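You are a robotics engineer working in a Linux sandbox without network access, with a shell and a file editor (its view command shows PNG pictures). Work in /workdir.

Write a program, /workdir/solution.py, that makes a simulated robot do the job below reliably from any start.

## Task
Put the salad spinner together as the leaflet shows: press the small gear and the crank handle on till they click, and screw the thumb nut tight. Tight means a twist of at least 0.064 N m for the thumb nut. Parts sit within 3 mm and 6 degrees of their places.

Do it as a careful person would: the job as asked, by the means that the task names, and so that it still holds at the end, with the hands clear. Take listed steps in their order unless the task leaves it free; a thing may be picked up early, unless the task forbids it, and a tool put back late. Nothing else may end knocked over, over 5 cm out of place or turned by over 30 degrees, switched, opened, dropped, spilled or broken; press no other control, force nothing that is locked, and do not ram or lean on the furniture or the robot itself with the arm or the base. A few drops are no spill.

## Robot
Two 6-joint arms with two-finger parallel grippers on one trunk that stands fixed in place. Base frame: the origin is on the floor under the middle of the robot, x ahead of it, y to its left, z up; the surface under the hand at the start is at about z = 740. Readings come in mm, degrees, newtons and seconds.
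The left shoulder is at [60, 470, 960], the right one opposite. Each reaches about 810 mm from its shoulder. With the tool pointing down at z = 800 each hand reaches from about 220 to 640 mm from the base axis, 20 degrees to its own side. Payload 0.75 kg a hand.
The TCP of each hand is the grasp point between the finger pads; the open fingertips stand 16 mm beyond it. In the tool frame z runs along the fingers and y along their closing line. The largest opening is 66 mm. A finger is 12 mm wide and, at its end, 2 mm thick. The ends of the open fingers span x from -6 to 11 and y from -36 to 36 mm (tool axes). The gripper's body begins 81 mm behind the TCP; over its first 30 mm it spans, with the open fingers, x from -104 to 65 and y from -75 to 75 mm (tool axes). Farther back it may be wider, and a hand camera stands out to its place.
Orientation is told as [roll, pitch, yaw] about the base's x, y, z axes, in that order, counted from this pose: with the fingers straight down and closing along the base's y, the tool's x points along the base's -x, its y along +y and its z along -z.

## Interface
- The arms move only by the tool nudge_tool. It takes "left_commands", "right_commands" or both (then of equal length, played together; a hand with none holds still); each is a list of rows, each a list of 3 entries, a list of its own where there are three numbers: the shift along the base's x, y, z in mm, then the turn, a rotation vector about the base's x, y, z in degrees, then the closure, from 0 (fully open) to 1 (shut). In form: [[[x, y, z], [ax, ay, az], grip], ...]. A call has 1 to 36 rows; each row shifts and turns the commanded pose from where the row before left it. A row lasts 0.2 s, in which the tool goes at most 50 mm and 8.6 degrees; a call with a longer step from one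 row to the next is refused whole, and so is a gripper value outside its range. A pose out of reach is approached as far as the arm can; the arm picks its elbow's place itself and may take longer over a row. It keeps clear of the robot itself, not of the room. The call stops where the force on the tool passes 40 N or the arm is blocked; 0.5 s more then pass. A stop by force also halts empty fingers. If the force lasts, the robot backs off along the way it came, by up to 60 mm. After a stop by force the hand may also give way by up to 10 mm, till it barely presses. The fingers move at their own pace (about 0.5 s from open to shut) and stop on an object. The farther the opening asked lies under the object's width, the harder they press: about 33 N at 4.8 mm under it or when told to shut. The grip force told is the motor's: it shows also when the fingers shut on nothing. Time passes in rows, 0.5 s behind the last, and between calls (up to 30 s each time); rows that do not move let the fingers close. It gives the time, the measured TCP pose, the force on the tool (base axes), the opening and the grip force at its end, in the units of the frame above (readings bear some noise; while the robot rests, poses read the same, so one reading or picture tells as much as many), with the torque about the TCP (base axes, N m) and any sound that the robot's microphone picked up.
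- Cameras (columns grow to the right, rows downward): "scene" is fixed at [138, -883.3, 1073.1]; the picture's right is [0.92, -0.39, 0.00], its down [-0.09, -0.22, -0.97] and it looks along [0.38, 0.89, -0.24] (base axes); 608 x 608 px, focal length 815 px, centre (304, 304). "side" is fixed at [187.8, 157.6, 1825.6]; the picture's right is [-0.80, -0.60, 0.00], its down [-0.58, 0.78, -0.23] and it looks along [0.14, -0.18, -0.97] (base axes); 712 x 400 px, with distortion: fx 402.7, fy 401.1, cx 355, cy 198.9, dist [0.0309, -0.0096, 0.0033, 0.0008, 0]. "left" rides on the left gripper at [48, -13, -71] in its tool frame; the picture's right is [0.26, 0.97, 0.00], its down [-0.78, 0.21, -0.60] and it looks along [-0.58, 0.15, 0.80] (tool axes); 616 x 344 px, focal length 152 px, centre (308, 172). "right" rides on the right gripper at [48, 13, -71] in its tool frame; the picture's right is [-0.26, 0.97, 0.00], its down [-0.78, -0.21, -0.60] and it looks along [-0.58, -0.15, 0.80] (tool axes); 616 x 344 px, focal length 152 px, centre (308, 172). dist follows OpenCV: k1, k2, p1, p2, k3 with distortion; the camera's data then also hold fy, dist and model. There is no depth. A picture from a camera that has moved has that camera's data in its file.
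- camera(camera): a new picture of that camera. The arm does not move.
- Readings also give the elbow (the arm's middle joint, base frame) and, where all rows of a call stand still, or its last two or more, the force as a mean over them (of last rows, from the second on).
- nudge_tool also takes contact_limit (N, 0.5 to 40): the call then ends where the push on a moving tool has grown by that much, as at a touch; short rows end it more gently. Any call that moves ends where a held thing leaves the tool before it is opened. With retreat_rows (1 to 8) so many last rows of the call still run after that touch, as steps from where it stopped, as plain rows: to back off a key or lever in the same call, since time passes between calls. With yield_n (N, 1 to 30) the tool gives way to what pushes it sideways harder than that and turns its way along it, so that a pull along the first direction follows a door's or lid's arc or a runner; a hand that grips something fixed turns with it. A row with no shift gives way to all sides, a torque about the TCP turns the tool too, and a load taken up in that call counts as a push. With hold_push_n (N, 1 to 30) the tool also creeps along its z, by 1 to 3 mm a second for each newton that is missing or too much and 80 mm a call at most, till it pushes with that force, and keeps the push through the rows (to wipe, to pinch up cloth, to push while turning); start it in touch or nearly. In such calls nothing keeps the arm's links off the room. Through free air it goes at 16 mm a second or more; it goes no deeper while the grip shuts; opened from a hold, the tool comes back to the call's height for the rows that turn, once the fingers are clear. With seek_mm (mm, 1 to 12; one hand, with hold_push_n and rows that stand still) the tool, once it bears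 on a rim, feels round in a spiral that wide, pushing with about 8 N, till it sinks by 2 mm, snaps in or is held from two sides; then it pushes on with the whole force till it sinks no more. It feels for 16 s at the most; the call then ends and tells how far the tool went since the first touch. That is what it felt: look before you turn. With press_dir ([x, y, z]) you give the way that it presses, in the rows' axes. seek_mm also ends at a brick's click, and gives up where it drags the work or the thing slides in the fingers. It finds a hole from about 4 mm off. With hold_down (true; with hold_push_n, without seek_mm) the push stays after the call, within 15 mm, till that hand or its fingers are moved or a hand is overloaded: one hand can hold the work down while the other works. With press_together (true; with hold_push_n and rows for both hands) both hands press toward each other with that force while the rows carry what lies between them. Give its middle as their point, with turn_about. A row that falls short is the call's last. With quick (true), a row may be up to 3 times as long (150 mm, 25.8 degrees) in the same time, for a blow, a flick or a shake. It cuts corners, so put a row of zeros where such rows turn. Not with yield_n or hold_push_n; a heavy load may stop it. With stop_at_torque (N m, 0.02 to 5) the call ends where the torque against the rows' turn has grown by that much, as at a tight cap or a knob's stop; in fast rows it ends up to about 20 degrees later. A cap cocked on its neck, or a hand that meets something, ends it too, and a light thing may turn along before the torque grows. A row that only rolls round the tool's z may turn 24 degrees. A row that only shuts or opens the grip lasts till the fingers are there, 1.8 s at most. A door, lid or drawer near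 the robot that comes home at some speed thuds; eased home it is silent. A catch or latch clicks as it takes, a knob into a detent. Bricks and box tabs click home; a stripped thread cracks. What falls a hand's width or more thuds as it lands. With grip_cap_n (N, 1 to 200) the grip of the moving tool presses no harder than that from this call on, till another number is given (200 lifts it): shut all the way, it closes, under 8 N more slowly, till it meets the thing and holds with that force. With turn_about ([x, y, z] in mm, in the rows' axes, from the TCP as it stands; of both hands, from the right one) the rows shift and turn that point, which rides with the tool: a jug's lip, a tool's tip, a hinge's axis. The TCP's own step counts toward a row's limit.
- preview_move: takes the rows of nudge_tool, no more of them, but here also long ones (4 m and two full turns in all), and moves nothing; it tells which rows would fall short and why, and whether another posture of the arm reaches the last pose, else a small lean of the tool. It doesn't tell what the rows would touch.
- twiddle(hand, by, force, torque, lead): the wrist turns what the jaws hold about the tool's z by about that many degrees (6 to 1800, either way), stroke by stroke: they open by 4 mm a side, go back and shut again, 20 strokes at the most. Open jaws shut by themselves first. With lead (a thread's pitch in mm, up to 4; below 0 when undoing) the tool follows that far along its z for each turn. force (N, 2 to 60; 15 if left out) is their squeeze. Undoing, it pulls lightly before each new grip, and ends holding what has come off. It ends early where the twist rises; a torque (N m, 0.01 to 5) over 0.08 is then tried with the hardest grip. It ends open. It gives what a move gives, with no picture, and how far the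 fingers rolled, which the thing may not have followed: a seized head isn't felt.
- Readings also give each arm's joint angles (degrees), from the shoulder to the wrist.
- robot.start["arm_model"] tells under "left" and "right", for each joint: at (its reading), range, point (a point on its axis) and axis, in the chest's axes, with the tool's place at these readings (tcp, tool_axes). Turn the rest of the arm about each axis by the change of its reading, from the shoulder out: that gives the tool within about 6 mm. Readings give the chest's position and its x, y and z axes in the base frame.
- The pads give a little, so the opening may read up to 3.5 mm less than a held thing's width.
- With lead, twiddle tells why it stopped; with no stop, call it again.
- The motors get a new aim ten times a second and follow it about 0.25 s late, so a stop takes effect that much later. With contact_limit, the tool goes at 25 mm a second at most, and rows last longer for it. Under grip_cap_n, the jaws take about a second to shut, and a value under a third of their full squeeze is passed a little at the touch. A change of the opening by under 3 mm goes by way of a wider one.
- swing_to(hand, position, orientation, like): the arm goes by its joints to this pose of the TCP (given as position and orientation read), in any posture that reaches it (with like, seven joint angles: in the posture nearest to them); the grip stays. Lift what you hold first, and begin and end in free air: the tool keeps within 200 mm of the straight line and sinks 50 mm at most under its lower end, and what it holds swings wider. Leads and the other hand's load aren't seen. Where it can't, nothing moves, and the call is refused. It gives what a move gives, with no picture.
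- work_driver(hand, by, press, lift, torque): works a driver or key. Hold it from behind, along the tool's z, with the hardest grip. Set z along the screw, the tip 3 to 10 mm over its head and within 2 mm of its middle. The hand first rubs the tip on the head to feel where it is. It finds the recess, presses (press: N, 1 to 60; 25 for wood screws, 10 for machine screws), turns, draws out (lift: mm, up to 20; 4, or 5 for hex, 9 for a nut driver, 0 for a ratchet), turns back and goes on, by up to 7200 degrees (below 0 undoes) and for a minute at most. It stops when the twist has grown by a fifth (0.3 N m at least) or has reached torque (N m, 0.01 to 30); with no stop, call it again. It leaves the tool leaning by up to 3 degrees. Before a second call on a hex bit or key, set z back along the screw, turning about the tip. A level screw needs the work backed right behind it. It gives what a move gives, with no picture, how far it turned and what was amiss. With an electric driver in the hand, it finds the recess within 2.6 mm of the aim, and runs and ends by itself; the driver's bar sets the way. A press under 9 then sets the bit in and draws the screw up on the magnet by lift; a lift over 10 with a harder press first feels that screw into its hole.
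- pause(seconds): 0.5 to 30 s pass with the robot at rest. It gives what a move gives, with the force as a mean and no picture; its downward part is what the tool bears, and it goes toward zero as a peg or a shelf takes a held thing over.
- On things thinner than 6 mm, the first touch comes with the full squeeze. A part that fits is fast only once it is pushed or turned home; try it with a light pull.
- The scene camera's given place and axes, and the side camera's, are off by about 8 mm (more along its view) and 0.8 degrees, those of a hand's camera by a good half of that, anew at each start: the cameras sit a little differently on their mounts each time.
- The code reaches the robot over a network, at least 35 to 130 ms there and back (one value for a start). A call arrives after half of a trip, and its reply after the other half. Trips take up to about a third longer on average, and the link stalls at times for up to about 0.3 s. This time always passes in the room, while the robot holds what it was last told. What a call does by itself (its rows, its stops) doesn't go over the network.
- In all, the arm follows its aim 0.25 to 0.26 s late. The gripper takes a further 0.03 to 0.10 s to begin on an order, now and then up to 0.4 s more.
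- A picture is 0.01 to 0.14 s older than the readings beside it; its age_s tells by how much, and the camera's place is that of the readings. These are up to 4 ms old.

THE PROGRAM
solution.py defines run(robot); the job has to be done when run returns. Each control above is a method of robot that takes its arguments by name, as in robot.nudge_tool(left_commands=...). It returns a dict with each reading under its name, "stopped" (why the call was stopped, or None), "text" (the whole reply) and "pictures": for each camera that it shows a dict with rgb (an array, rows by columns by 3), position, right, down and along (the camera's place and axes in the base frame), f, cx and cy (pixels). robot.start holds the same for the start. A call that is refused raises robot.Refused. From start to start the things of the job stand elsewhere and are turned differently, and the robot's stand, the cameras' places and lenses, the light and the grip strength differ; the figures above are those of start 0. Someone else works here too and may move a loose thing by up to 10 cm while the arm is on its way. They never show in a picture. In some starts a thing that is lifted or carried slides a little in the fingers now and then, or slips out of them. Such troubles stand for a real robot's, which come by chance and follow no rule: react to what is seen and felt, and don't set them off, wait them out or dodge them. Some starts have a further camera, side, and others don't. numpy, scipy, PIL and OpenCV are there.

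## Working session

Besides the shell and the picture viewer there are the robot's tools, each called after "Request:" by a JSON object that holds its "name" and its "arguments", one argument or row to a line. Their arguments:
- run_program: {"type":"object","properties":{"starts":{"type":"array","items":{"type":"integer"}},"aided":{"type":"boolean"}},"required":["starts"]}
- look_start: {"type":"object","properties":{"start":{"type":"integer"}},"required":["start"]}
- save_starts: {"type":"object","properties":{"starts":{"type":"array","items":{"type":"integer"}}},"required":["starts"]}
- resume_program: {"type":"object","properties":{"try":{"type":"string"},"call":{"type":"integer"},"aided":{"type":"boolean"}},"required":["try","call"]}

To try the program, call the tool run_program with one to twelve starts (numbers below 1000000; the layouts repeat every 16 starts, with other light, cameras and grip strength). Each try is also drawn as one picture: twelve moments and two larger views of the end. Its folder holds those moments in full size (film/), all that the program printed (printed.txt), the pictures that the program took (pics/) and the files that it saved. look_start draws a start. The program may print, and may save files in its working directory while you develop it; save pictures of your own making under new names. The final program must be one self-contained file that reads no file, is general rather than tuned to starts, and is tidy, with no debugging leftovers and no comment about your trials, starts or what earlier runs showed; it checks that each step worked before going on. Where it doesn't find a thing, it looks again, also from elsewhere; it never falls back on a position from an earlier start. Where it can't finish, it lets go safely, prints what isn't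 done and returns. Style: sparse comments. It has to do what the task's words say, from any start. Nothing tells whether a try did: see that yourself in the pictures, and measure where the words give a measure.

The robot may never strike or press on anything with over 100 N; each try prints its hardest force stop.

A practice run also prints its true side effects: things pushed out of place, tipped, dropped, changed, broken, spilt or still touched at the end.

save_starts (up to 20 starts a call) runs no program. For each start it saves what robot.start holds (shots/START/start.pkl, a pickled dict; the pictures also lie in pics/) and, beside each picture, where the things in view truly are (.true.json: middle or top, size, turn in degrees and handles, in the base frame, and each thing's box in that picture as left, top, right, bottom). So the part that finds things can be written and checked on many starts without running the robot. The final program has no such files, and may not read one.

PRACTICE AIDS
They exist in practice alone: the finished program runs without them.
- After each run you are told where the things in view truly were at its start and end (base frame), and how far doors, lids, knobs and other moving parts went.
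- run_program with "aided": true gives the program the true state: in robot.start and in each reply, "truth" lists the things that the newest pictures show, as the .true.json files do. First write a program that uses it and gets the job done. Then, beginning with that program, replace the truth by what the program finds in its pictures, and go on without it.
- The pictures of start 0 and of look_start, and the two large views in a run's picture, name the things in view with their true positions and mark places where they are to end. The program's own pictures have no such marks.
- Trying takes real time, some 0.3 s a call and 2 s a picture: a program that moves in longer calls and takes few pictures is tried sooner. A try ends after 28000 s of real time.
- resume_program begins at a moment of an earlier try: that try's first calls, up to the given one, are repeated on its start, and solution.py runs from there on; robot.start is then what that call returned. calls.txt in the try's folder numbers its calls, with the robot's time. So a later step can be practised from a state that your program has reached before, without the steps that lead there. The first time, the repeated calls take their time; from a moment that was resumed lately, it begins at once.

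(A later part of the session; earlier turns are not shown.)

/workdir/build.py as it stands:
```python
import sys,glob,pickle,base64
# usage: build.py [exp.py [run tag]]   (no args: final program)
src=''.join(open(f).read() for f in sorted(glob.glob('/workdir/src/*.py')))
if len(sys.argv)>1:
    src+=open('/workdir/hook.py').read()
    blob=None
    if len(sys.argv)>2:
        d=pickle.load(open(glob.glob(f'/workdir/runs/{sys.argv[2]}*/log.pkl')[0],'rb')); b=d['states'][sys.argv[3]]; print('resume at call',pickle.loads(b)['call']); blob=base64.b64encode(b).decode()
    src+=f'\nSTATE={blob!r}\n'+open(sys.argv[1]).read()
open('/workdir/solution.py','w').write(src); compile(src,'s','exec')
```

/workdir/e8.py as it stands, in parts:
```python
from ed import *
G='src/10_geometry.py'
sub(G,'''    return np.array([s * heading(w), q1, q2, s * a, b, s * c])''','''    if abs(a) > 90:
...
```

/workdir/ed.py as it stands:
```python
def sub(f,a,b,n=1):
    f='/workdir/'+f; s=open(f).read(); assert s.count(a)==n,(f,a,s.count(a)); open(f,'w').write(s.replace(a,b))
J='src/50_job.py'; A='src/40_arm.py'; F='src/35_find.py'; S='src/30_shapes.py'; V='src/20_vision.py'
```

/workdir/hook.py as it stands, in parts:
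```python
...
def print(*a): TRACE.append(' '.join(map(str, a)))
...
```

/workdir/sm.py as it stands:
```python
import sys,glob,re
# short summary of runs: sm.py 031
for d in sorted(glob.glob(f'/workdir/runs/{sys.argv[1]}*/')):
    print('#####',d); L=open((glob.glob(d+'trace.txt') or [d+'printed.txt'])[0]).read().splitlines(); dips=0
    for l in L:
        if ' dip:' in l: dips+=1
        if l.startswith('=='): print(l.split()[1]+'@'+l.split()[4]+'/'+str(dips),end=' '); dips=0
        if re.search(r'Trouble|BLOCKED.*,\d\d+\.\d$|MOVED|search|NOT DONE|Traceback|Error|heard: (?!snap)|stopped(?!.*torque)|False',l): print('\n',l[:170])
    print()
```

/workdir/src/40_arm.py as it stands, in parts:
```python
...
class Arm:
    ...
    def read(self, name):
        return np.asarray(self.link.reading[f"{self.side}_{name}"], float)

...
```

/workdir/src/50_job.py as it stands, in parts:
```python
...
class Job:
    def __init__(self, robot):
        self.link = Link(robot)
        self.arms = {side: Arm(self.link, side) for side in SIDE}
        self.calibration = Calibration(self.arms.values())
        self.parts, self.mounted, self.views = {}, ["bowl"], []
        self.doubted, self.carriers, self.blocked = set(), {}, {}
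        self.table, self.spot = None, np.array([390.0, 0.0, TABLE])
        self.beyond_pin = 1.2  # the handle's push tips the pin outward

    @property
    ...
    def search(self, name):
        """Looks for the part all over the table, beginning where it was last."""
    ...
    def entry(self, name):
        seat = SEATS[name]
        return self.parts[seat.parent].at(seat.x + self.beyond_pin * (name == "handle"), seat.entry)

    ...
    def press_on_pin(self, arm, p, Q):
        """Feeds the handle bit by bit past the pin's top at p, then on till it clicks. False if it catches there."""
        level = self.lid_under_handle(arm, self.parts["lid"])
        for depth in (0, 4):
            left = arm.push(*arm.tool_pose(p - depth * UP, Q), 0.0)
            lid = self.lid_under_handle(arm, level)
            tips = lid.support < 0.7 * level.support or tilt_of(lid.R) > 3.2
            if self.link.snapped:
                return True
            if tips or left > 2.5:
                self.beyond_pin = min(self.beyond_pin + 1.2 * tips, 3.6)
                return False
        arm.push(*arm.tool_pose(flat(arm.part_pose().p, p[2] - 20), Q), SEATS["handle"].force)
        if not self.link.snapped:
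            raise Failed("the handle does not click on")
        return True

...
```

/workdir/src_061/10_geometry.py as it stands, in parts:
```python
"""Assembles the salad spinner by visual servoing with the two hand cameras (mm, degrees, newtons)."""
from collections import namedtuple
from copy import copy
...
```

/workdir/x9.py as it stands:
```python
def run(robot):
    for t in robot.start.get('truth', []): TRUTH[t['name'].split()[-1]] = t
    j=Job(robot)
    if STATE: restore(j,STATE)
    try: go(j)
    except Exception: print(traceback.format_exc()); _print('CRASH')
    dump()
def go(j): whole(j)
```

View /workdir/v/a.png

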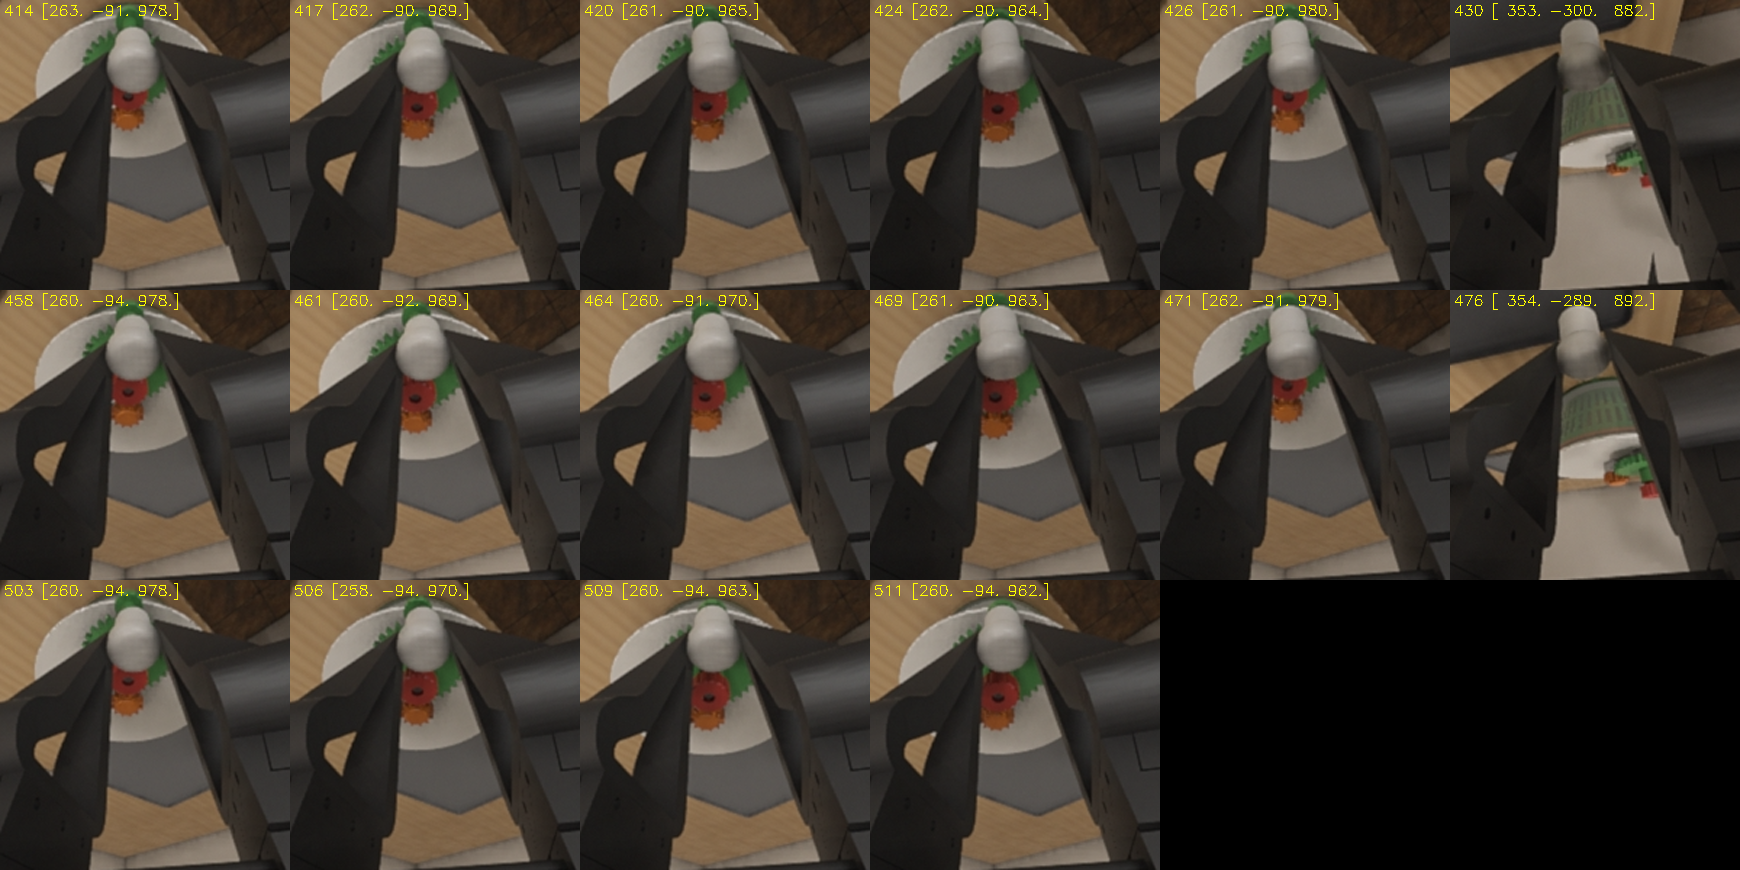

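```bash
cd /workdir && cat > t78.py <<'E'
import glob,re,numpy as np
for f in sorted(glob.glob('runs/0[346]*/trace.txt')):
    s=open(f).read()
    if '== 9 ' not in s and 'lid_under' not in s: continue
    L=s.split('== 9 ')[-1].splitlines(); out=[]; last=None
    for i,l in enumerate(L):
        m=re.search(r'inspect: wheel \(([-\d.]+),([-\d.]+),[\d.]+ y(-?\d+).*T\((-?\d+),(-?\d+) z\d+ y(-?\d+)',l)
        if m: c=np.array([int(m[4]),int(m[5])]); a=np.radians(int(m[6])); u=np.array([np.cos(a),np.sin(a)]); v=np.array([-u[1],u[0]]); pin=c+38.1*u
        m=re.search(r' measure: .* on \(([-\d.]+),([-\d.]+),[\d.]+ y(-?\d+)',l)
        if m: b=np.radians(int(m[3])); epin=np.array([float(m[1]),float(m[2])])+48*np.array([np.cos(b),np.sin(b)])
        m=re.search(r' dip: \(([-\d.]+),([-\d.]+),([\d.]+) .*T\((-?\d+),(-?\d+) z(\d+) y-?\d+ t(\d+)',l)
        if m:
            d=np.array([int(m[4]),int(m[5])])-pin; e=np.array([float(m[1]),float(m[2])])-epin
            out.append(f'| true {d@u:+.1f},{d@v:+.1f} est {e@u:+.1f},{e@v:+.1f} z{m[6]} t{m[7]}')
        if 'press_on_pin' in l: out.append(l.split()[-1][0])
        if 'Trouble' in l: out.append('!'+l.split()[-1])
    print(f[5:-10].replace('start',''),' '.join(out)[:230])
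E
python3 t78.py
```

```text
034_33 
034_35 
034_36 
034_37 
034_39 
034_40 
034_41 
034_42 
034_43 
034_56 
034_58 
036_44 
038_57 | true +0.4,+0.0 est +1.3,+0.0 z873 t1
038_60 | true +0.1,-2.1 est +1.6,-0.8 z874 t1
038_64 | true -1.1,-1.7 est +0.8,-0.6 z876 t0 | true -2.4,-3.2 est +0.1,-0.9 z875 t3 !place. !seen. !seen. !seen. !seen. !seen.
041_64 | true -3.8,-2.1 est -2.4,-0.1 z875 t1 F | true -4.5,-1.4 est -1.2,+0.2 z875 t2 F | true -6.6,-2.4 est -0.8,+0.2 z870 t15 F | true -5.3,-0.8 est -0.7,-1.2 z869 t36 !on. !over. | true +0.1,+0.7 est +1.8,+0.6 z869 t2 F | true +0.1,+
042_64 | true -3.0,-2.7 est -1.5,-1.1 z876 t1 F | true -4.5,-1.4 est -1.9,-0.1 z875 t3 F | true -6.4,-3.8 est +0.8,+0.4 z863 t35 T
043_64 | true -5.8,-3.0 est -4.3,-0.8 z876 t1 F | true -5.8,-3.0 est -3.3,-0.9 z875 t1 F | true -3.8,-2.1 est +0.1,-0.3 z869 t5 T
044_65 | true +1.6,+0.6 est +2.1,+0.3 z872 t1 T
044_66 | true -0.4,+1.4 est +1.8,+0.3 z870 t7 T
044_67 | true +1.3,-0.0 est +3.2,+1.3 z873 t1 T
044_68 | true +0.8,+0.7 est +2.2,+0.1 z873 t0 T
044_69 | true +0.2,-0.8 est +0.1,+0.0 z874 t5 T
044_70 | true +1.1,-0.5 est +2.5,-1.2 z872 t2 T
044_71 !fingers. | true +1.7,+0.4 est +2.9,+0.7 z871 t2 T
044_72 | true +2.9,+0.7 est +2.7,-0.2 z871 t1 T
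044_73 | true -2.0,-0.2 est +0.7,-0.6 z876 t1 F !fingers. | true +1.5,-0.7 est +3.1,-0.0 z870 t1 T
044_74 | true -0.0,-1.4 est +0.8,-0.6 z874 t2 F | true +1.3,-1.1 est +4.8,+1.3 z868 t4 T
044_75 | true -0.7,-1.2 est +2.0,+0.0 z874 t2 F | true +0.7,-1.0 est +4.4,+1.2 z869 t3 T
044_77 | true +2.4,+0.0 est +4.0,+0.8 z869 t1 T
045_76 | true +2.4,-0.0 est +3.0,-0.1 z876 t1 T
045_78 | true +0.8,-0.1 est +1.3,+0.2 z872 t1 T
045_79 | true +1.3,+0.3 est +2.2,+0.2 z870 t1 T
045_80 | true +1.5,+0.7 est +2.6,-0.1 z871 t1 T
045_81 | true +1.7,-2.2 est +1.6,-0.6 z875 t1 T
045_82 | true +2.3,+0.7 est +2.2,+0.9 z868 t1 T
045_83 | true +1.6,-0.2 est +2.3,-0.5 z874 t4 T
045_84 | true +1.9,+0.1 est +2.6,+0.5 z869 t3 T
045_86 | true -0.6,-1.2 est +0.7,-1.1 z875 t1 T
045_87 | true +1.6,-0.5 est +1.3,-0.2 z874 t1 T
045_88 | true +2.2,-1.4 est +2.5,+0.3 z873 t1 T
047_103 | true +1.6,+0.2 est +2.7,+0.6 z872 t4 T
047_104 | true +1.7,+0.8 est +2.7,+1.0 z875 t0 T
047_111 | true +1.6,+1.3 est +1.8,+0.7 z870 t1 T
060_120 | true +1.6,-0.1 est +1.8,-0.4 z873 t1 T
060_121 !fingers. | true +1.0,+1.1 est +2.2,+0.0 z871 t1 T
060_122 | true +0.1,-1.4 est +1.2,-0.6 z874 t0 T
060_123 | true +1.5,+1.2 est +2.3,+0.8 z876 t1 T
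060_124 | true +1.6,-0.5 est +2.3,+0.3 z874 t1 T
060_125 | true +2.4,-0.9 est +1.9,+0.0 z876 t1 T
060_126 | true +1.7,+1.0 est +2.8,-0.7 z872 t1 T
060_127 | true -0.6,+0.7 est +1.2,+0.5 z874 t1 T
060_128 | true +2.1,+0.1 est +3.2,+1.0 z875 t1 T
060_129 | true +0.8,+0.1 est +2.6,-0.0 z868 t2 T
060_130 | true +1.9,+0.8 est +0.6,-0.6 z874 t2 T
060_131 | true +2.2,+1.6 est +2.7,+1.1 z875 t0 T
```

```bash
cd /workdir && python3 - <<'E'
from ed import *
sub(J,'''        self.beyond_pin = 1.2  # the handle's push tips the pin outward
''','''        self.beyond_pin = deque([1.7, 2.9, 3.6, 2.9, 0.7])  # where to aim the handle, whose push tips the pin outward
''')
sub(J,'''self.beyond_pin * (name''','''self.beyond_pin[0] * (name''')
sub(J,'''                self.beyond_pin = min(self.beyond_pin + 1.2 * tips, 3.6)
''','''                self.beyond_pin.rotate(-1)
''')
sub('src/10_geometry.py','import namedtuple','import deque, namedtuple')
E
python3 build.py x9.py
```

```text
(no output)
```

Request:
{"name": "run_program", "arguments": {
  "starts": [132,133,134,135,136,137,139,148,149,150,151,204],
  "aided": true
}}

```text
start 132: the program ran to its end; ended at 454 s after 382 calls; force stops 0; side effects: none; picture: runs/063_start132/film.png
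truly, at the start (base frame, mm): spinner bowl middle [420.0, -29.0, 783.0], turned 83.0 degrees; spinner basket middle [428.0, 288.0, 776.0], turned -89.0 degrees; drive disc middle [584.0, 187.0, 766.0], turned -89.0 degrees; spinner lid middle [552.0, -310.0, 771.0], turned -90.0 degrees; crank wheel middle [372.0, -429.0, 762.0], turned 149.0 degrees; small gear middle [306.0, -170.0, 747.0], turned -55.0 degrees; thumb nut middle [422.0, -301.0, 751.0], turned -22.0 degrees; crank handle middle [334.0, -263.0, 759.0], turned -91.0 degrees; grey parts tray middle [505.0, 240.0, 746.0], turned -89.0 degrees; black parts tray middle [490.0, -355.0, 746.0], turned -90.0 degrees
truly, at the end (base frame, mm): spinner bowl middle [365.0, -9.0, 783.0], turned 84.0 degrees; spinner basket middle [365.0, -9.0, 781.0], turned -118.0 degrees; drive disc middle [365.0, -9.0, 829.0], turned -117.0 degrees; spinner lid middle [365.0, -10.0, 847.0], turned -127.0 degrees; crank wheel middle [328.0, -57.0, 859.0], turned -128.0 degrees; small gear middle [365.0, -9.0, 848.0], turned -49.0 degrees; thumb nut middle [334.0, -50.0, 870.0], turned 7.0 degrees; crank handle middle [304.0, -88.0, 878.0], turned -120.0 degrees; black parts tray middle [490.0, -355.0, 746.0], turned -90.0 degrees; grey parts tray middle [505.0, 240.0, 746.0], turned -89.0 degrees
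[]

start 133: the program ran to its end; ended at 481 s after 416 calls; force stops 0; side effects: none; picture: runs/063_start133/film.png
truly, at the start (base frame, mm): spinner bowl middle [515.0, -15.0, 783.0], turned -90.0 degrees; spinner basket middle [440.0, 305.0, 776.0], turned -93.0 degrees; drive disc middle [586.0, 192.0, 766.0], turned -93.0 degrees; spinner lid middle [552.0, -260.0, 771.0], turned -90.0 degrees; crank wheel middle [382.0, -359.0, 762.0], turned -7.0 degrees; small gear middle [365.0, 42.0, 747.0], turned 97.0 degrees; thumb nut middle [377.0, -127.0, 747.0], turned 94.0 degrees; crank handle middle [333.0, -274.0, 759.0], turned 179.0 degrees; grey parts tray middle [511.0, 251.0, 746.0], turned -93.0 degrees
truly, at the end (base frame, mm): spinner bowl middle [393.0, 10.0, 783.0], turned -85.0 degrees; spinner basket middle [393.0, 10.0, 781.0], turned -122.0 degrees; drive disc middle [393.0, 11.0, 829.0], turned -84.0 degrees; spinner lid middle [394.0, 12.0, 847.0], turned -134.0 degrees; crank wheel middle [351.0, -30.0, 859.0], turned -145.0 degrees; small gear middle [393.0, 11.0, 848.0], turned 119.0 degrees; thumb nut middle [358.0, -25.0, 870.0], turned 73.0 degrees; crank handle middle [319.0, -52.0, 878.0], turned 152.0 degrees; black parts tray middle [490.0, -305.0, 746.0], turned -90.0 degrees; grey parts tray middle [511.0, 251.0, 746.0], turned -93.0 degrees; green napkin middle [497.0, -636.0, 758.0]
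[]

start 134: the program ran to its end; ended at 479 s after 420 calls; force stops 0; side effects: none; picture: runs/063_start134/film.png
truly, at the start (base frame, mm): spinner bowl middle [438.0, 41.0, 783.0], turned -95.0 degrees; spinner basket middle [481.0, 384.0, 776.0], turned -93.0 degrees; drive disc middle [628.0, 271.0, 766.0], turned -93.0 degrees; spinner lid middle [612.0, -194.0, 772.0], turned -179.0 degrees; crank wheel middle [548.0, -439.0, 759.0], turned 70.0 degrees; small gear middle [413.0, -134.0, 751.0], turned 110.0 degrees; thumb nut middle [471.0, -276.0, 751.0], turned 93.0 degrees; crank handle middle [489.0, -140.0, 759.0], turned 122.0 degrees; black parts tray middle [544.0, -255.0, 746.0], turned -90.0 degrees; grey parts tray middle [553.0, 330.0, 746.0], turned -93.0 degrees
truly, at the end (base frame, mm): spinner bowl middle [436.0, 17.0, 783.0], turned -95.0 degrees; spinner basket middle [437.0, 16.0, 781.0], turned -127.0 degrees; drive disc middle [437.0, 17.0, 829.0], turned -129.0 degrees; spinner lid middle [438.0, 17.0, 847.0], turned -135.0 degrees; crank wheel middle [395.0, -25.0, 859.0], turned -138.0 degrees; small gear middle [437.0, 17.0, 848.0], turned 125.0 degrees; thumb nut middle [402.0, -18.0, 870.0], turned 118.0 degrees; crank handle middle [366.0, -51.0, 878.0], turned 137.0 degrees; black parts tray middle [548.0, -253.0, 746.0], turned -91.0 degrees; grey parts tray middle [553.0, 330.0, 746.0], turned -93.0 degrees; green napkin middle [548.0, -586.0, 758.0]
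['Trouble: stopped in row 2 (left hand): the held thing left t']

start 135: the program ran to its end; ended at 487 s after 414 calls; force stops 0; side effects: none; picture: runs/063_start135/film.png
truly, at the start (base frame, mm): spinner bowl middle [519.0, 132.0, 783.0], turned -84.0 degrees; spinner basket middle [428.0, 493.0, 776.0], turned -93.0 degrees; drive disc middle [574.0, 379.0, 766.0], turned -93.0 degrees; spinner lid middle [553.0, -98.0, 771.0], turned -92.0 degrees; crank wheel middle [390.0, -200.0, 762.0], turned 84.0 degrees; small gear middle [320.0, 231.0, 747.0], turned -152.0 degrees; thumb nut middle [347.0, -80.0, 751.0], turned 165.0 degrees; crank handle middle [604.0, -217.0, 759.0], turned 73.0 degrees; black parts tray middle [490.0, -141.0, 746.0], turned -92.0 degrees; grey parts tray middle [500.0, 439.0, 746.0], turned -93.0 degrees
truly, at the end (base frame, mm): spinner bowl middle [381.0, 92.0, 783.0], turned -87.0 degrees; spinner basket middle [381.0, 92.0, 781.0], turned -147.0 degrees; drive disc middle [381.0, 91.0, 829.0], turned -134.0 degrees; spinner lid middle [380.0, 91.0, 847.0], turned -122.0 degrees; crank wheel middle [348.0, 40.0, 859.0], turned -124.0 degrees; small gear middle [381.0, 91.0, 848.0], turned -160.0 degrees; thumb nut middle [353.0, 48.0, 870.0], turned 61.0 degrees; crank handle middle [327.0, 8.0, 878.0], turned 109.0 degrees; grey parts tray middle [500.0, 439.0, 746.0], turned -93.0 degrees; black parts tray middle [490.0, -139.0, 746.0], turned -92.0 degrees; green napkin middle [498.0, -486.0, 758.0]
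[]

start 136: the program ran to its end; ended at 466 s after 381 calls; force stops 0; side effects: none; picture: runs/063_start136/film.png
truly, at the start (base frame, mm): spinner bowl middle [522.0, -18.0, 783.0], turned -84.0 degrees; spinner basket middle [434.0, 330.0, 776.0], turned -91.0 degrees; drive disc middle [585.0, 223.0, 766.0], turned -91.0 degrees; spinner lid middle [540.0, -243.0, 771.0], turned -86.0 degrees; crank wheel middle [370.0, -371.0, 762.0], turned -131.0 degrees; small gear middle [370.0, 37.0, 747.0], turned 30.0 degrees; thumb nut middle [547.0, -378.0, 751.0], turned -62.0 degrees; crank handle middle [477.0, -377.0, 759.0], turned -174.0 degrees; grey parts tray middle [508.0, 279.0, 746.0], turned -91.0 degrees; black parts tray middle [481.0, -291.0, 746.0], turned -86.0 degrees
truly, at the end (base frame, mm): spinner bowl middle [420.0, 5.0, 783.0], turned -85.0 degrees; spinner basket middle [420.0, 5.0, 781.0], turned -128.0 degrees; drive disc middle [420.0, 4.0, 829.0], turned -119.0 degrees; spinner lid middle [419.0, 4.0, 847.0], turned -137.0 degrees; crank wheel middle [376.0, -38.0, 859.0], turned -134.0 degrees; small gear middle [420.0, 4.0, 848.0], turned 54.0 degrees; thumb nut middle [382.0, -31.0, 870.0], turned -27.0 degrees; crank handle middle [349.0, -66.0, 878.0], turned -132.0 degrees; black parts tray middle [481.0, -291.0, 746.0], turned -86.0 degrees; grey parts tray middle [508.0, 279.0, 746.0], turned -91.0 degrees; green napkin middle [497.0, -636.0, 758.0]
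[]

start 137: the program ran to its end; ended at 476 s after 391 calls; force stops 0; side effects: none; picture: runs/063_start137/film.png
truly, at the start (base frame, mm): spinner bowl middle [465.0, 35.0, 783.0], turned -90.0 degrees; spinner basket middle [377.0, 353.0, 776.0], turned -93.0 degrees; drive disc middle [525.0, 240.0, 766.0], turned -93.0 degrees; spinner lid middle [516.0, -257.0, 771.0], turned 138.0 degrees; crank wheel middle [313.0, -335.0, 762.0], turned 134.0 degrees; small gear middle [505.0, -88.0, 747.0], turned -100.0 degrees; thumb nut middle [286.0, 12.0, 747.0], turned 60.0 degrees; crank handle middle [286.0, -138.0, 759.0], turned 164.0 degrees; black parts tray middle [440.0, -255.0, 746.0], turned -90.0 degrees; grey parts tray middle [450.0, 299.0, 746.0], turned -93.0 degrees
truly, at the end (base frame, mm): spinner bowl middle [353.0, 46.0, 783.0], turned -89.0 degrees; spinner basket middle [354.0, 46.0, 781.0], turned -128.0 degrees; drive disc middle [354.0, 47.0, 829.0], turned -56.0 degrees; spinner lid middle [354.0, 48.0, 847.0], turned -123.0 degrees; crank wheel middle [320.0, -2.0, 859.0], turned -132.0 degrees; small gear middle [354.0, 47.0, 848.0], turned -114.0 degrees; thumb nut middle [327.0, 5.0, 870.0], turned 50.0 degrees; crank handle middle [294.0, -30.0, 878.0], turned 71.0 degrees; black parts tray middle [440.0, -256.0, 746.0], turned -90.0 degrees; grey parts tray middle [450.0, 299.0, 746.0], turned -93.0 degrees; green napkin middle [447.0, -586.0, 758.0]
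[]

start 139: the program ran to its end; ended at 465 s after 392 calls; force stops 0; side effects: none; picture: runs/063_start139/film.png
truly, at the start (base frame, mm): spinner bowl middle [343.0, -57.0, 783.0], turned -102.0 degrees; spinner basket middle [352.0, 271.0, 776.0], turned -88.0 degrees; drive disc middle [509.0, 172.0, 766.0], turned -88.0 degrees; spinner lid middle [501.0, -305.0, 771.0], turned -93.0 degrees; crank wheel middle [324.0, -265.0, 762.0], turned -66.0 degrees; small gear middle [552.0, 4.0, 747.0], turned 43.0 degrees; thumb nut middle [491.0, -523.0, 747.0], turned 169.0 degrees; crank handle middle [523.0, -93.0, 755.0], turned -150.0 degrees; black parts tray middle [436.0, -347.0, 746.0], turned -93.0 degrees; grey parts tray middle [429.0, 224.0, 746.0], turned -88.0 degrees
truly, at the end (base frame, mm): spinner bowl middle [352.0, -23.0, 783.0], turned -103.0 degrees; spinner basket middle [353.0, -23.0, 781.0], turned -114.0 degrees; drive disc middle [352.0, -22.0, 829.0], turned -116.0 degrees; spinner lid middle [353.0, -22.0, 847.0], turned -123.0 degrees; crank wheel middle [320.0, -72.0, 859.0], turned -126.0 degrees; small gear middle [352.0, -22.0, 848.0], turned -11.0 degrees; thumb nut middle [325.0, -64.0, 870.0], turned 143.0 degrees; crank handle middle [298.0, -103.0, 878.0], turned -132.0 degrees; black parts tray middle [436.0, -347.0, 746.0], turned -93.0 degrees; grey parts tray middle [429.0, 224.0, 746.0], turned -88.0 degrees; green napkin middle [447.0, -686.0, 758.0]
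[]

start 148: the program ran to its end; ended at 455 s after 379 calls; force stops 0; side effects: none; picture: runs/063_start148/film.png
truly, at the start (base frame, mm): spinner bowl middle [420.0, -29.0, 783.0], turned 83.0 degrees; spinner basket middle [429.0, 288.0, 776.0], turned -89.0 degrees; drive disc middle [584.0, 187.0, 766.0], turned -89.0 degrees; spinner lid middle [552.0, -310.0, 771.0], turned -90.0 degrees; crank wheel middle [372.0, -429.0, 762.0], turned 149.0 degrees; small gear middle [306.0, -170.0, 747.0], turned -55.0 degrees; thumb nut middle [422.0, -301.0, 751.0], turned -22.0 degrees; crank handle middle [334.0, -263.0, 759.0], turned -91.0 degrees; black parts tray middle [490.0, -355.0, 746.0], turned -90.0 degrees; grey parts tray middle [505.0, 240.0, 746.0], turned -89.0 degrees
truly, at the end (base frame, mm): spinner bowl middle [377.0, -20.0, 783.0], turned 69.0 degrees; spinner basket middle [377.0, -20.0, 781.0], turned -135.0 degrees; drive disc middle [377.0, -20.0, 829.0], turned -135.0 degrees; spinner lid middle [377.0, -19.0, 847.0], turned -144.0 degrees; crank wheel middle [327.0, -54.0, 859.0], turned -148.0 degrees; small gear middle [377.0, -20.0, 848.0], turned -66.0 degrees; thumb nut middle [335.0, -49.0, 870.0], turned -8.0 degrees; crank handle middle [295.0, -74.0, 878.0], turned -118.0 degrees; black parts tray middle [490.0, -355.0, 746.0], turned -90.0 degrees; grey parts tray middle [505.0, 240.0, 746.0], turned -89.0 degrees
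[]

start 149: the program ran to its end; ended at 552 s after 467 calls; force stops 0; side effects: none; picture: runs/063_start149/film.png
truly, at the start (base frame, mm): spinner bowl middle [515.0, -15.0, 783.0], turned -90.0 degrees; spinner basket middle [439.0, 306.0, 776.0], turned -93.0 degrees; drive disc middle [586.0, 192.0, 766.0], turned -93.0 degrees; spinner lid middle [552.0, -260.0, 771.0], turned -90.0 degrees; crank wheel middle [383.0, -359.0, 762.0], turned -7.0 degrees; small gear middle [365.0, 42.0, 747.0], turned 97.0 degrees; thumb nut middle [377.0, -127.0, 747.0], turned 94.0 degrees; crank handle middle [333.0, -274.0, 759.0], turned 179.0 degrees; grey parts tray middle [511.0, 251.0, 746.0], turned -93.0 degrees; black parts tray middle [490.0, -305.0, 746.0], turned -90.0 degrees
truly, at the end (base frame, mm): spinner bowl middle [403.0, 0.0, 783.0], turned -102.0 degrees; spinner basket middle [403.0, 0.0, 781.0], turned -141.0 degrees; drive disc middle [403.0, 1.0, 829.0], turned -107.0 degrees; spinner lid middle [404.0, 1.0, 847.0], turned -142.0 degrees; crank wheel middle [356.0, -35.0, 859.0], turned -144.0 degrees; small gear middle [403.0, 1.0, 848.0], turned 117.0 degrees; thumb nut middle [364.0, -30.0, 870.0], turned 81.0 degrees; crank handle middle [325.0, -58.0, 878.0], turned 151.0 degrees; black parts tray middle [490.0, -305.0, 746.0], turned -90.0 degrees; grey parts tray middle [511.0, 251.0, 746.0], turned -93.0 degrees; green napkin middle [498.0, -636.0, 758.0]
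['Trouble: stopped in row 1 (left hand): the held thing left t', 'Trouble: the nut is not on the stud.']

start 150: the program ran to its end; ended at 508 s after 438 calls; force stops 0; side effects: none; picture: runs/063_start150/film.png
truly, at the start (base frame, mm): spinner bowl middle [438.0, 41.0, 783.0], turned -95.0 degrees; spinner basket middle [481.0, 384.0, 776.0], turned -93.0 degrees; drive disc middle [628.0, 270.0, 766.0], turned -93.0 degrees; spinner lid middle [612.0, -194.0, 772.0], turned -179.0 degrees; crank wheel middle [548.0, -439.0, 759.0], turned 70.0 degrees; small gear middle [413.0, -134.0, 751.0], turned 110.0 degrees; thumb nut middle [470.0, -276.0, 751.0], turned 93.0 degrees; crank handle middle [489.0, -140.0, 759.0], turned 122.0 degrees; black parts tray middle [544.0, -255.0, 746.0], turned -90.0 degrees; grey parts tray middle [553.0, 330.0, 746.0], turned -93.0 degrees
truly, at the end (base frame, mm): spinner bowl middle [431.0, 11.0, 783.0], turned -98.0 degrees; spinner basket middle [432.0, 12.0, 781.0], turned -129.0 degrees; drive disc middle [431.0, 11.0, 829.0], turned -126.0 degrees; spinner lid middle [430.0, 11.0, 847.0], turned -131.0 degrees; crank wheel middle [391.0, -35.0, 859.0], turned -130.0 degrees; small gear middle [431.0, 11.0, 848.0], turned 88.0 degrees; thumb nut middle [397.0, -28.0, 870.0], turned 113.0 degrees; crank handle middle [366.0, -64.0, 878.0], turned 137.0 degrees; grey parts tray middle [553.0, 330.0, 746.0], turned -93.0 degrees; black parts tray middle [553.0, -252.0, 746.0], turned -91.0 degrees; green napkin middle [547.0, -586.0, 758.0]
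['Trouble: the handle sits askew in the fingers.']

start 151: the program ran to its end; ended at 527 s after 430 calls; force stops 0; side effects: none; picture: runs/063_start151/film.png
truly, at the start (base frame, mm): spinner bowl middle [519.0, 132.0, 783.0], turned -84.0 degrees; spinner basket middle [428.0, 493.0, 776.0], turned -93.0 degrees; drive disc middle [574.0, 379.0, 766.0], turned -93.0 degrees; spinner lid middle [553.0, -98.0, 771.0], turned -92.0 degrees; crank wheel middle [390.0, -200.0, 762.0], turned 84.0 degrees; small gear middle [320.0, 231.0, 747.0], turned -152.0 degrees; thumb nut middle [347.0, -80.0, 751.0], turned 165.0 degrees; crank handle middle [604.0, -217.0, 759.0], turned 73.0 degrees; black parts tray middle [490.0, -141.0, 746.0], turned -92.0 degrees; grey parts tray middle [500.0, 439.0, 746.0], turned -93.0 degrees; green napkin middle [498.0, -486.0, 758.0]
truly, at the end (base frame, mm): spinner bowl middle [382.0, 93.0, 783.0], turned -87.0 degrees; spinner basket middle [382.0, 93.0, 781.0], turned -150.0 degrees; drive disc middle [381.0, 92.0, 829.0], turned -135.0 degrees; spinner lid middle [381.0, 91.0, 847.0], turned -119.0 degrees; crank wheel middle [350.0, 39.0, 859.0], turned -123.0 degrees; small gear middle [381.0, 92.0, 848.0], turned -161.0 degrees; thumb nut middle [356.0, 47.0, 870.0], turned -116.0 degrees; crank handle middle [329.0, 7.0, 878.0], turned 108.0 degrees; grey parts tray middle [500.0, 439.0, 746.0], turned -93.0 degrees; black parts tray middle [490.0, -141.0, 746.0], turned -92.0 degrees; green napkin middle [498.0, -486.0, 758.0]
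['Trouble: the wheel sits askew in the fingers.']

start 204: the program ran to its end; ended at 493 s after 439 calls; force stops 0; side effects: none; picture: runs/063_start204/film.png
truly, at the start (base frame, mm): spinner bowl middle [576.0, -24.0, 783.0], turned 75.0 degrees; spinner basket middle [411.0, 311.0, 776.0], turned -84.0 degrees; drive disc middle [575.0, 223.0, 766.0], turned -84.0 degrees; spinner lid middle [572.0, -279.0, 772.0], turned 64.0 degrees; crank wheel middle [395.0, -375.0, 762.0], turned -90.0 degrees; small gear middle [349.0, 4.0, 747.0], turned -31.0 degrees; thumb nut middle [298.0, -390.0, 747.0], turned 70.0 degrees; crank handle middle [297.0, -229.0, 755.0], turned -166.0 degrees; black parts tray middle [490.0, -305.0, 746.0], turned -90.0 degrees; grey parts tray middle [491.0, 269.0, 746.0], turned -84.0 degrees; green napkin middle [497.0, -636.0, 758.0]
truly, at the end (base frame, mm): spinner bowl middle [370.0, 4.0, 783.0], turned 70.0 degrees; spinner basket middle [369.0, 3.0, 781.0], turned -125.0 degrees; drive disc middle [369.0, 3.0, 829.0], turned -119.0 degrees; spinner lid middle [369.0, 3.0, 847.0], turned -141.0 degrees; crank wheel middle [322.0, -34.0, 859.0], turned -148.0 degrees; small gear middle [369.0, 3.0, 848.0], turned 15.0 degrees; thumb nut middle [330.0, -29.0, 870.0], turned 90.0 degrees; crank handle middle [289.0, -54.0, 878.0], turned -131.0 degrees; black parts tray middle [492.0, -305.0, 746.0], turned -90.0 degrees; grey parts tray middle [491.0, 269.0, 746.0], turned -84.0 degrees; green napkin middle [497.0, -636.0, 758.0]
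[]
```

```bash
cd /workdir && python3 t78.py | grep ^063; python3 sm.py 063 | grep -v "^$" | cut -c1-170; echo; sed -n '/^== 8/,/^== 9/p' runs/063_start149/trace.txt | cut -c1-190; echo; sed -n '/^== 6/,/^== 7/p' runs/063_start151/trace.txt | cut -c1-200 | head -14
```

```text
063_132 | true +1.7,-0.6 est +3.0,-1.1 z869 t3 T
063_133 | true +1.8,-1.6 est +1.6,-0.7 z873 t3 T
063_134 | true -0.6,-0.8 est +1.2,-0.1 z875 t1 T
063_135 | true +2.7,-0.0 est +2.2,-0.1 z875 t1 T
063_136 | true +2.2,-0.7 est +2.8,-0.1 z870 t0 T
063_137 | true -0.6,-1.3 est +2.0,-0.7 z874 t0 T
063_139 | true -0.1,+1.1 est +1.0,-0.1 z874 t1 T
063_148 | true +1.6,-0.2 est +2.8,+0.1 z869 t2 T
063_149 | true +1.3,+0.5 est +1.5,-0.4 z868 t6 F | true +3.3,+1.6 est +4.2,-0.0 z867 t5 T
063_150 !fingers. | true +0.2,-0.5 est +1.9,+0.3 z872 t1 T
063_151 | true -0.4,+0.7 est +1.3,+0.6 z871 t0 T
063_204 | true +0.2,-3.4 est +2.2,-0.9 z876 t1 F | true -0.1,-2.0 est +3.7,+0.3 z874 t4 T
##### /workdir/runs/063_start132/
0@21/0 1@64/0 2@107/1 3@142/1 4@191/1 5@191/0 6@221/1 7@258/1 8@291/1 9@350/0 10@380/1 
##### /workdir/runs/063_start133/
0@22/0 1@90/0 2@129/1 3@167/1 4@215/1 5@215/0 6@250/1 7@286/1 8@317/1 9@377/0 10@414/1 
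##### /workdir/runs/063_start134/
0@21/0 
  77 lower: BLOCKED 0.5,-0.7,10.5
1@81/0 
    [95] stopped in row 2 (left hand): the held thing left the tool; the commanded pose is now the measured one
 Trouble: stopped in row 2 (left hand): the held thing left the tool; the commanded pose is now the measured one.
  97 seated: False (484.4,384.5,744.3 y-0 t0.6 s0.94/168) rel 48.1,367.2,-5.0 T(483,384 z744 y-87 t0)
2@138/1 3@173/1 4@221/1 5@221/0 6@250/1 7@289/1 8@320/1 9@379/0 10@418/1 
##### /workdir/runs/063_start135/
0@21/0 1@75/0 2@118/1 3@154/1 4@194/1 5@194/0 6@239/2 7@277/1 8@312/1 9@373/0 10@412/1 
##### /workdir/runs/063_start136/
0@21/0 1@66/0 2@107/1 3@144/1 4@187/1 5@187/0 6@217/1 7@254/1 8@286/1 9@346/0 10@379/1 
##### /workdir/runs/063_start137/
0@21/0 1@68/0 2@107/1 3@142/1 4@183/1 5@183/0 6@213/1 7@255/1 8@287/1 9@350/0 10@389/1 
##### /workdir/runs/063_start139/
0@21/0 1@41/0 2@81/1 3@116/1 4@158/1 5@158/0 6@218/1 7@255/1 8@295/2 9@354/0 10@390/1 
##### /workdir/runs/063_start148/
0@21/0 1@64/0 2@105/1 3@139/1 4@181/1 5@181/0 6@212/1 7@247/1 8@280/1 9@339/0 10@377/1 
##### /workdir/runs/063_start149/
0@21/0 1@90/0 
    [107] stopped in row 1 (left hand): the held thing left the tool; the commanded pose is now the measured one
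 Trouble: stopped in row 1 (left hand): the held thing left the tool; the commanded pose is now the measured one.
  109 seated: False (437.8,305.2,744.4 y0 t0.5 s0.92/147) rel 48.4,295.2,-5.7 T(437,295 z744 y-96 t0)
2@147/1 3@185/1 4@230/1 5@230/0 6@263/1 7@300/1 8@334/1 
 Trouble: the nut is not on the stud.
9@414/0 
  440 press_on_pin: False
10@465/2 
##### /workdir/runs/063_start150/
0@21/0 1@91/0 2@129/1 3@168/1 4@206/1 5@206/0 6@238/1 7@276/1 8@307/1 9@373/0 
 Trouble: the handle sits askew in the fingers.
10@436/1 
##### /workdir/runs/063_start151/
0@21/0 1@69/0 2@108/1 3@142/1 4@185/1 5@185/0 6@216/1 
 Trouble: the wheel sits askew in the fingers.
7@292/2 8@326/1 9@388/0 10@428/1 
##### /workdir/runs/063_start204/
0@21/0 1@65/0 2@106/1 3@139/1 4@184/1 5@184/0 6@228/1 7@267/1 8@314/2 9@381/0 
  408 press_on_pin: False
10@437/2 

== 8 at call 334 clock 367.7 pics 63 cpu 19 wall 263
 337 inspect: wheel (376.7,-34.1,839.6 y-119 t0.2 s0.66/151) T(359,-40 z841 y-119 t0)
 337 find_nut: (376.0,-34.2,869.5 y-0 t0.0 s1.00/51) T(363,-32 z871 y100 t0)
 345 roll: 298 tcp 375.7,-33.1,883.5 q6 149 T0.02 F-1 w26.5 T(363,-32 z870 y163 t0) T(392,9 z820 y-125 t0)
 350 roll: 300 tcp 375.0,-33.3,883.2 q6 149 T0.02 F-0 w25.9 T(362,-32 z869 y-135 t0) T(392,9 z820 y-126 t0)
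 355 roll: 300 tcp 374.4,-33.2,883.9 q6 149 T0.04 F0 w26.1 T(362,-33 z869 y-75 t0) T(391,8 z820 y-126 t0)
 360 roll: 299 tcp 374.2,-33.0,884.0 q6 149 T0.03 F-0 w26.2 T(361,-33 z867 y-13 t0) T(390,8 z820 y-125 t0)
 365 roll: 300 tcp 374.5,-32.9,884.6 q6 149 T0.07 F0 w26.3 T(361,-33 z867 y47 t0) T(391,8 z820 y-125 t0)
 370 roll: 300 tcp 374.2,-32.3,884.5 q6 149 T0.03 F0 w26.4 T(361,-34 z865 y109 t1) T(391,8 z820 y-125 t1)
 375 roll: 300 tcp 374.7,-33.0,884.4 q6 149 T0.03 F0 w26.3 T(362,-34 z865 y170 t1) T(391,8 z820 y-125 t1)
   [380] stopped in row 5 (right hand): the torque grew by the amount asked; the commanded pose is now the measured one
 380 roll: 300 tcp 376.3,-33.4,884.2 q6 -79 T-0.05 F0 w26.0 T(360,-29 z863 y100 t0) T(391,12 z820 y-127 t0)
Trouble: the nut is not on the stud.
 388 inspect: wheel (373.9,-30.8,839.2 y-129 t0.2 s0.75/168) T(354,-36 z841 y-129 t0)
 388 find_nut: (371.9,-32.2,865.7 y0 t0.0 s1.00/51) T(360,-29 z863 y100 t0)
   [395] stopped in row 3 (right hand): the torque grew by the amount asked; the commanded pose is now the measured one
 395 roll: 297 tcp 374.4,-33.4,884.2 q6 -137 T-0.11 F-1 w26.0 T(364,-31 z864 y90 t0) T(403,2 z820 y-140 t0)
 398 find_nut: (377.7,-32.6,863.0 y0 t0.0 s0.62/40) T(364,-31 z863 y90 t0)
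 404 roll: 2 tcp 378.5,-32.3,883.8 q6 -137 T0.11 F11 w26.4 T(364,-31 z863 y89 t0) T(403,1 z820 y-140 t0)
 405 roll: 2 tcp 378.6,-32.3,883.7 q6 -134 T0.12 F10 w26.4 T(364,-31 z863 y87 t0) T(403,1 z820 y-140 t0)
 406 roll: 2 tcp 378.6,-32.3,883.5 q6 -132 T0.16 F12 w26.4 T(364,-31 z863 y85 t0) T(403,1 z820 y-140 t0)
 407 roll: 2 tcp 378.7,-32.3,883.4 q6 -129 T0.13 F10 w26.4 T(364,-31 z863 y83 t0) T(403,1 z820 y-140 t0)
 408 roll: 2 tcp 378.4,-32.3,883.2 q6 -127 T0.17 F10 w25.9 T(364,-31 z863 y83 t0) T(403,1 z820 y-140 t0)
 409 roll: 2 tcp 378.5,-32.3,883.0 q6 -125 T0.23 F9 w25.9 T(364,-31 z863 y82 t0) T(404,1 z820 y-141 t0)
 414 inspect: wheel (377.2,-32.6,839.5 y-145 t0.1 s0.74/169) T(356,-36 z841 y-145 t0)
 414 find_nut: (375.9,-33.6,864.3 y0 t0.0 s1.00/51) T(364,-31 z863 y81 t0)
== 9 at call 414 clock 504.1 pics 68 cpu 20 wall 367

== 6 at call 216 clock 240.6 pics 45 cpu 12 wall 163
 220 inspect: lid (380.8,87.6,819.1 y-120 t0.3 s0.81/159) T(380,92 z820 y-119 t0)
 230 pick: wheel (387.4,-211.9,744.3 y83 t0.4 s0.78/230) r lean13 q6 142 str452 w20.6 held 5.5,-0.0,26.7 T(392,-199 z770 y84 t1)
 233 measure: gap 43.0 off -1.8,1.0 held 3.4,0.3,33.9 s0.89 w20.5 (354.6,45.7,883.4 y-124 t13.0) T(348,38 z869 y-123 t13) F-2 on (381.0,87.6,819.5 y-120 t0.1 s1.00/138)
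   [238] right hand out of reach, approached as far as the arm can: row 1 (row 1: the arm is stretched; short by 24.0 mm and 3.0 degrees)
 240 measure: gap 26.7 off -8.4,-13.2 held -9.1,0.6,36.1 s0.42 w20.4 (348.9,33.6,867.6 y-120 t14.4) T(339,20 z839 y-118 t36) F-3 on (381.9,89.7,820.9 y-120 t0.1 s1.00/75)
 241 dip: (350.6,36.8,882.8 y-120 t16.1) T(339,21 z851 y-118 t38) F0
 245 push: 0.0 (322.6,-6.4,836.9 y-123 t1.1) T(315,-16 z820 y-122 t23) F-1
Trouble: the wheel sits askew in the fingers.
 247 free_place: 392.0,-208.0,744.0
 258 push: 0.0 (391.9,-207.8,740.2 y-137 t0.1) T(384,-215 z743 y-136 t3) F1
 263 inspect: lid (381.2,88.2,819.3 y-121 t0.2 s0.83/170) T(381,93 z820 y-119 t0)
 272 pick: wheel (389.4,-211.3,744.1 y-137 t0.2 s0.72/206) r lean13 q6 -9 str375 w22.0 held 6.5,0.0,26.0 T(384,-215 z767 y-136 t2)
 275 measure: gap 50.2 off 1.0,0.9 held 5.4,0.1,28.6 s0.92 w20.8 (357.5,46.7,890.7 y-123 t6.2) T(351,42 z884 y-123 t6) F-2 on (381.4,88.4,819.7 y-121 t0.3 s1.00/136)
```

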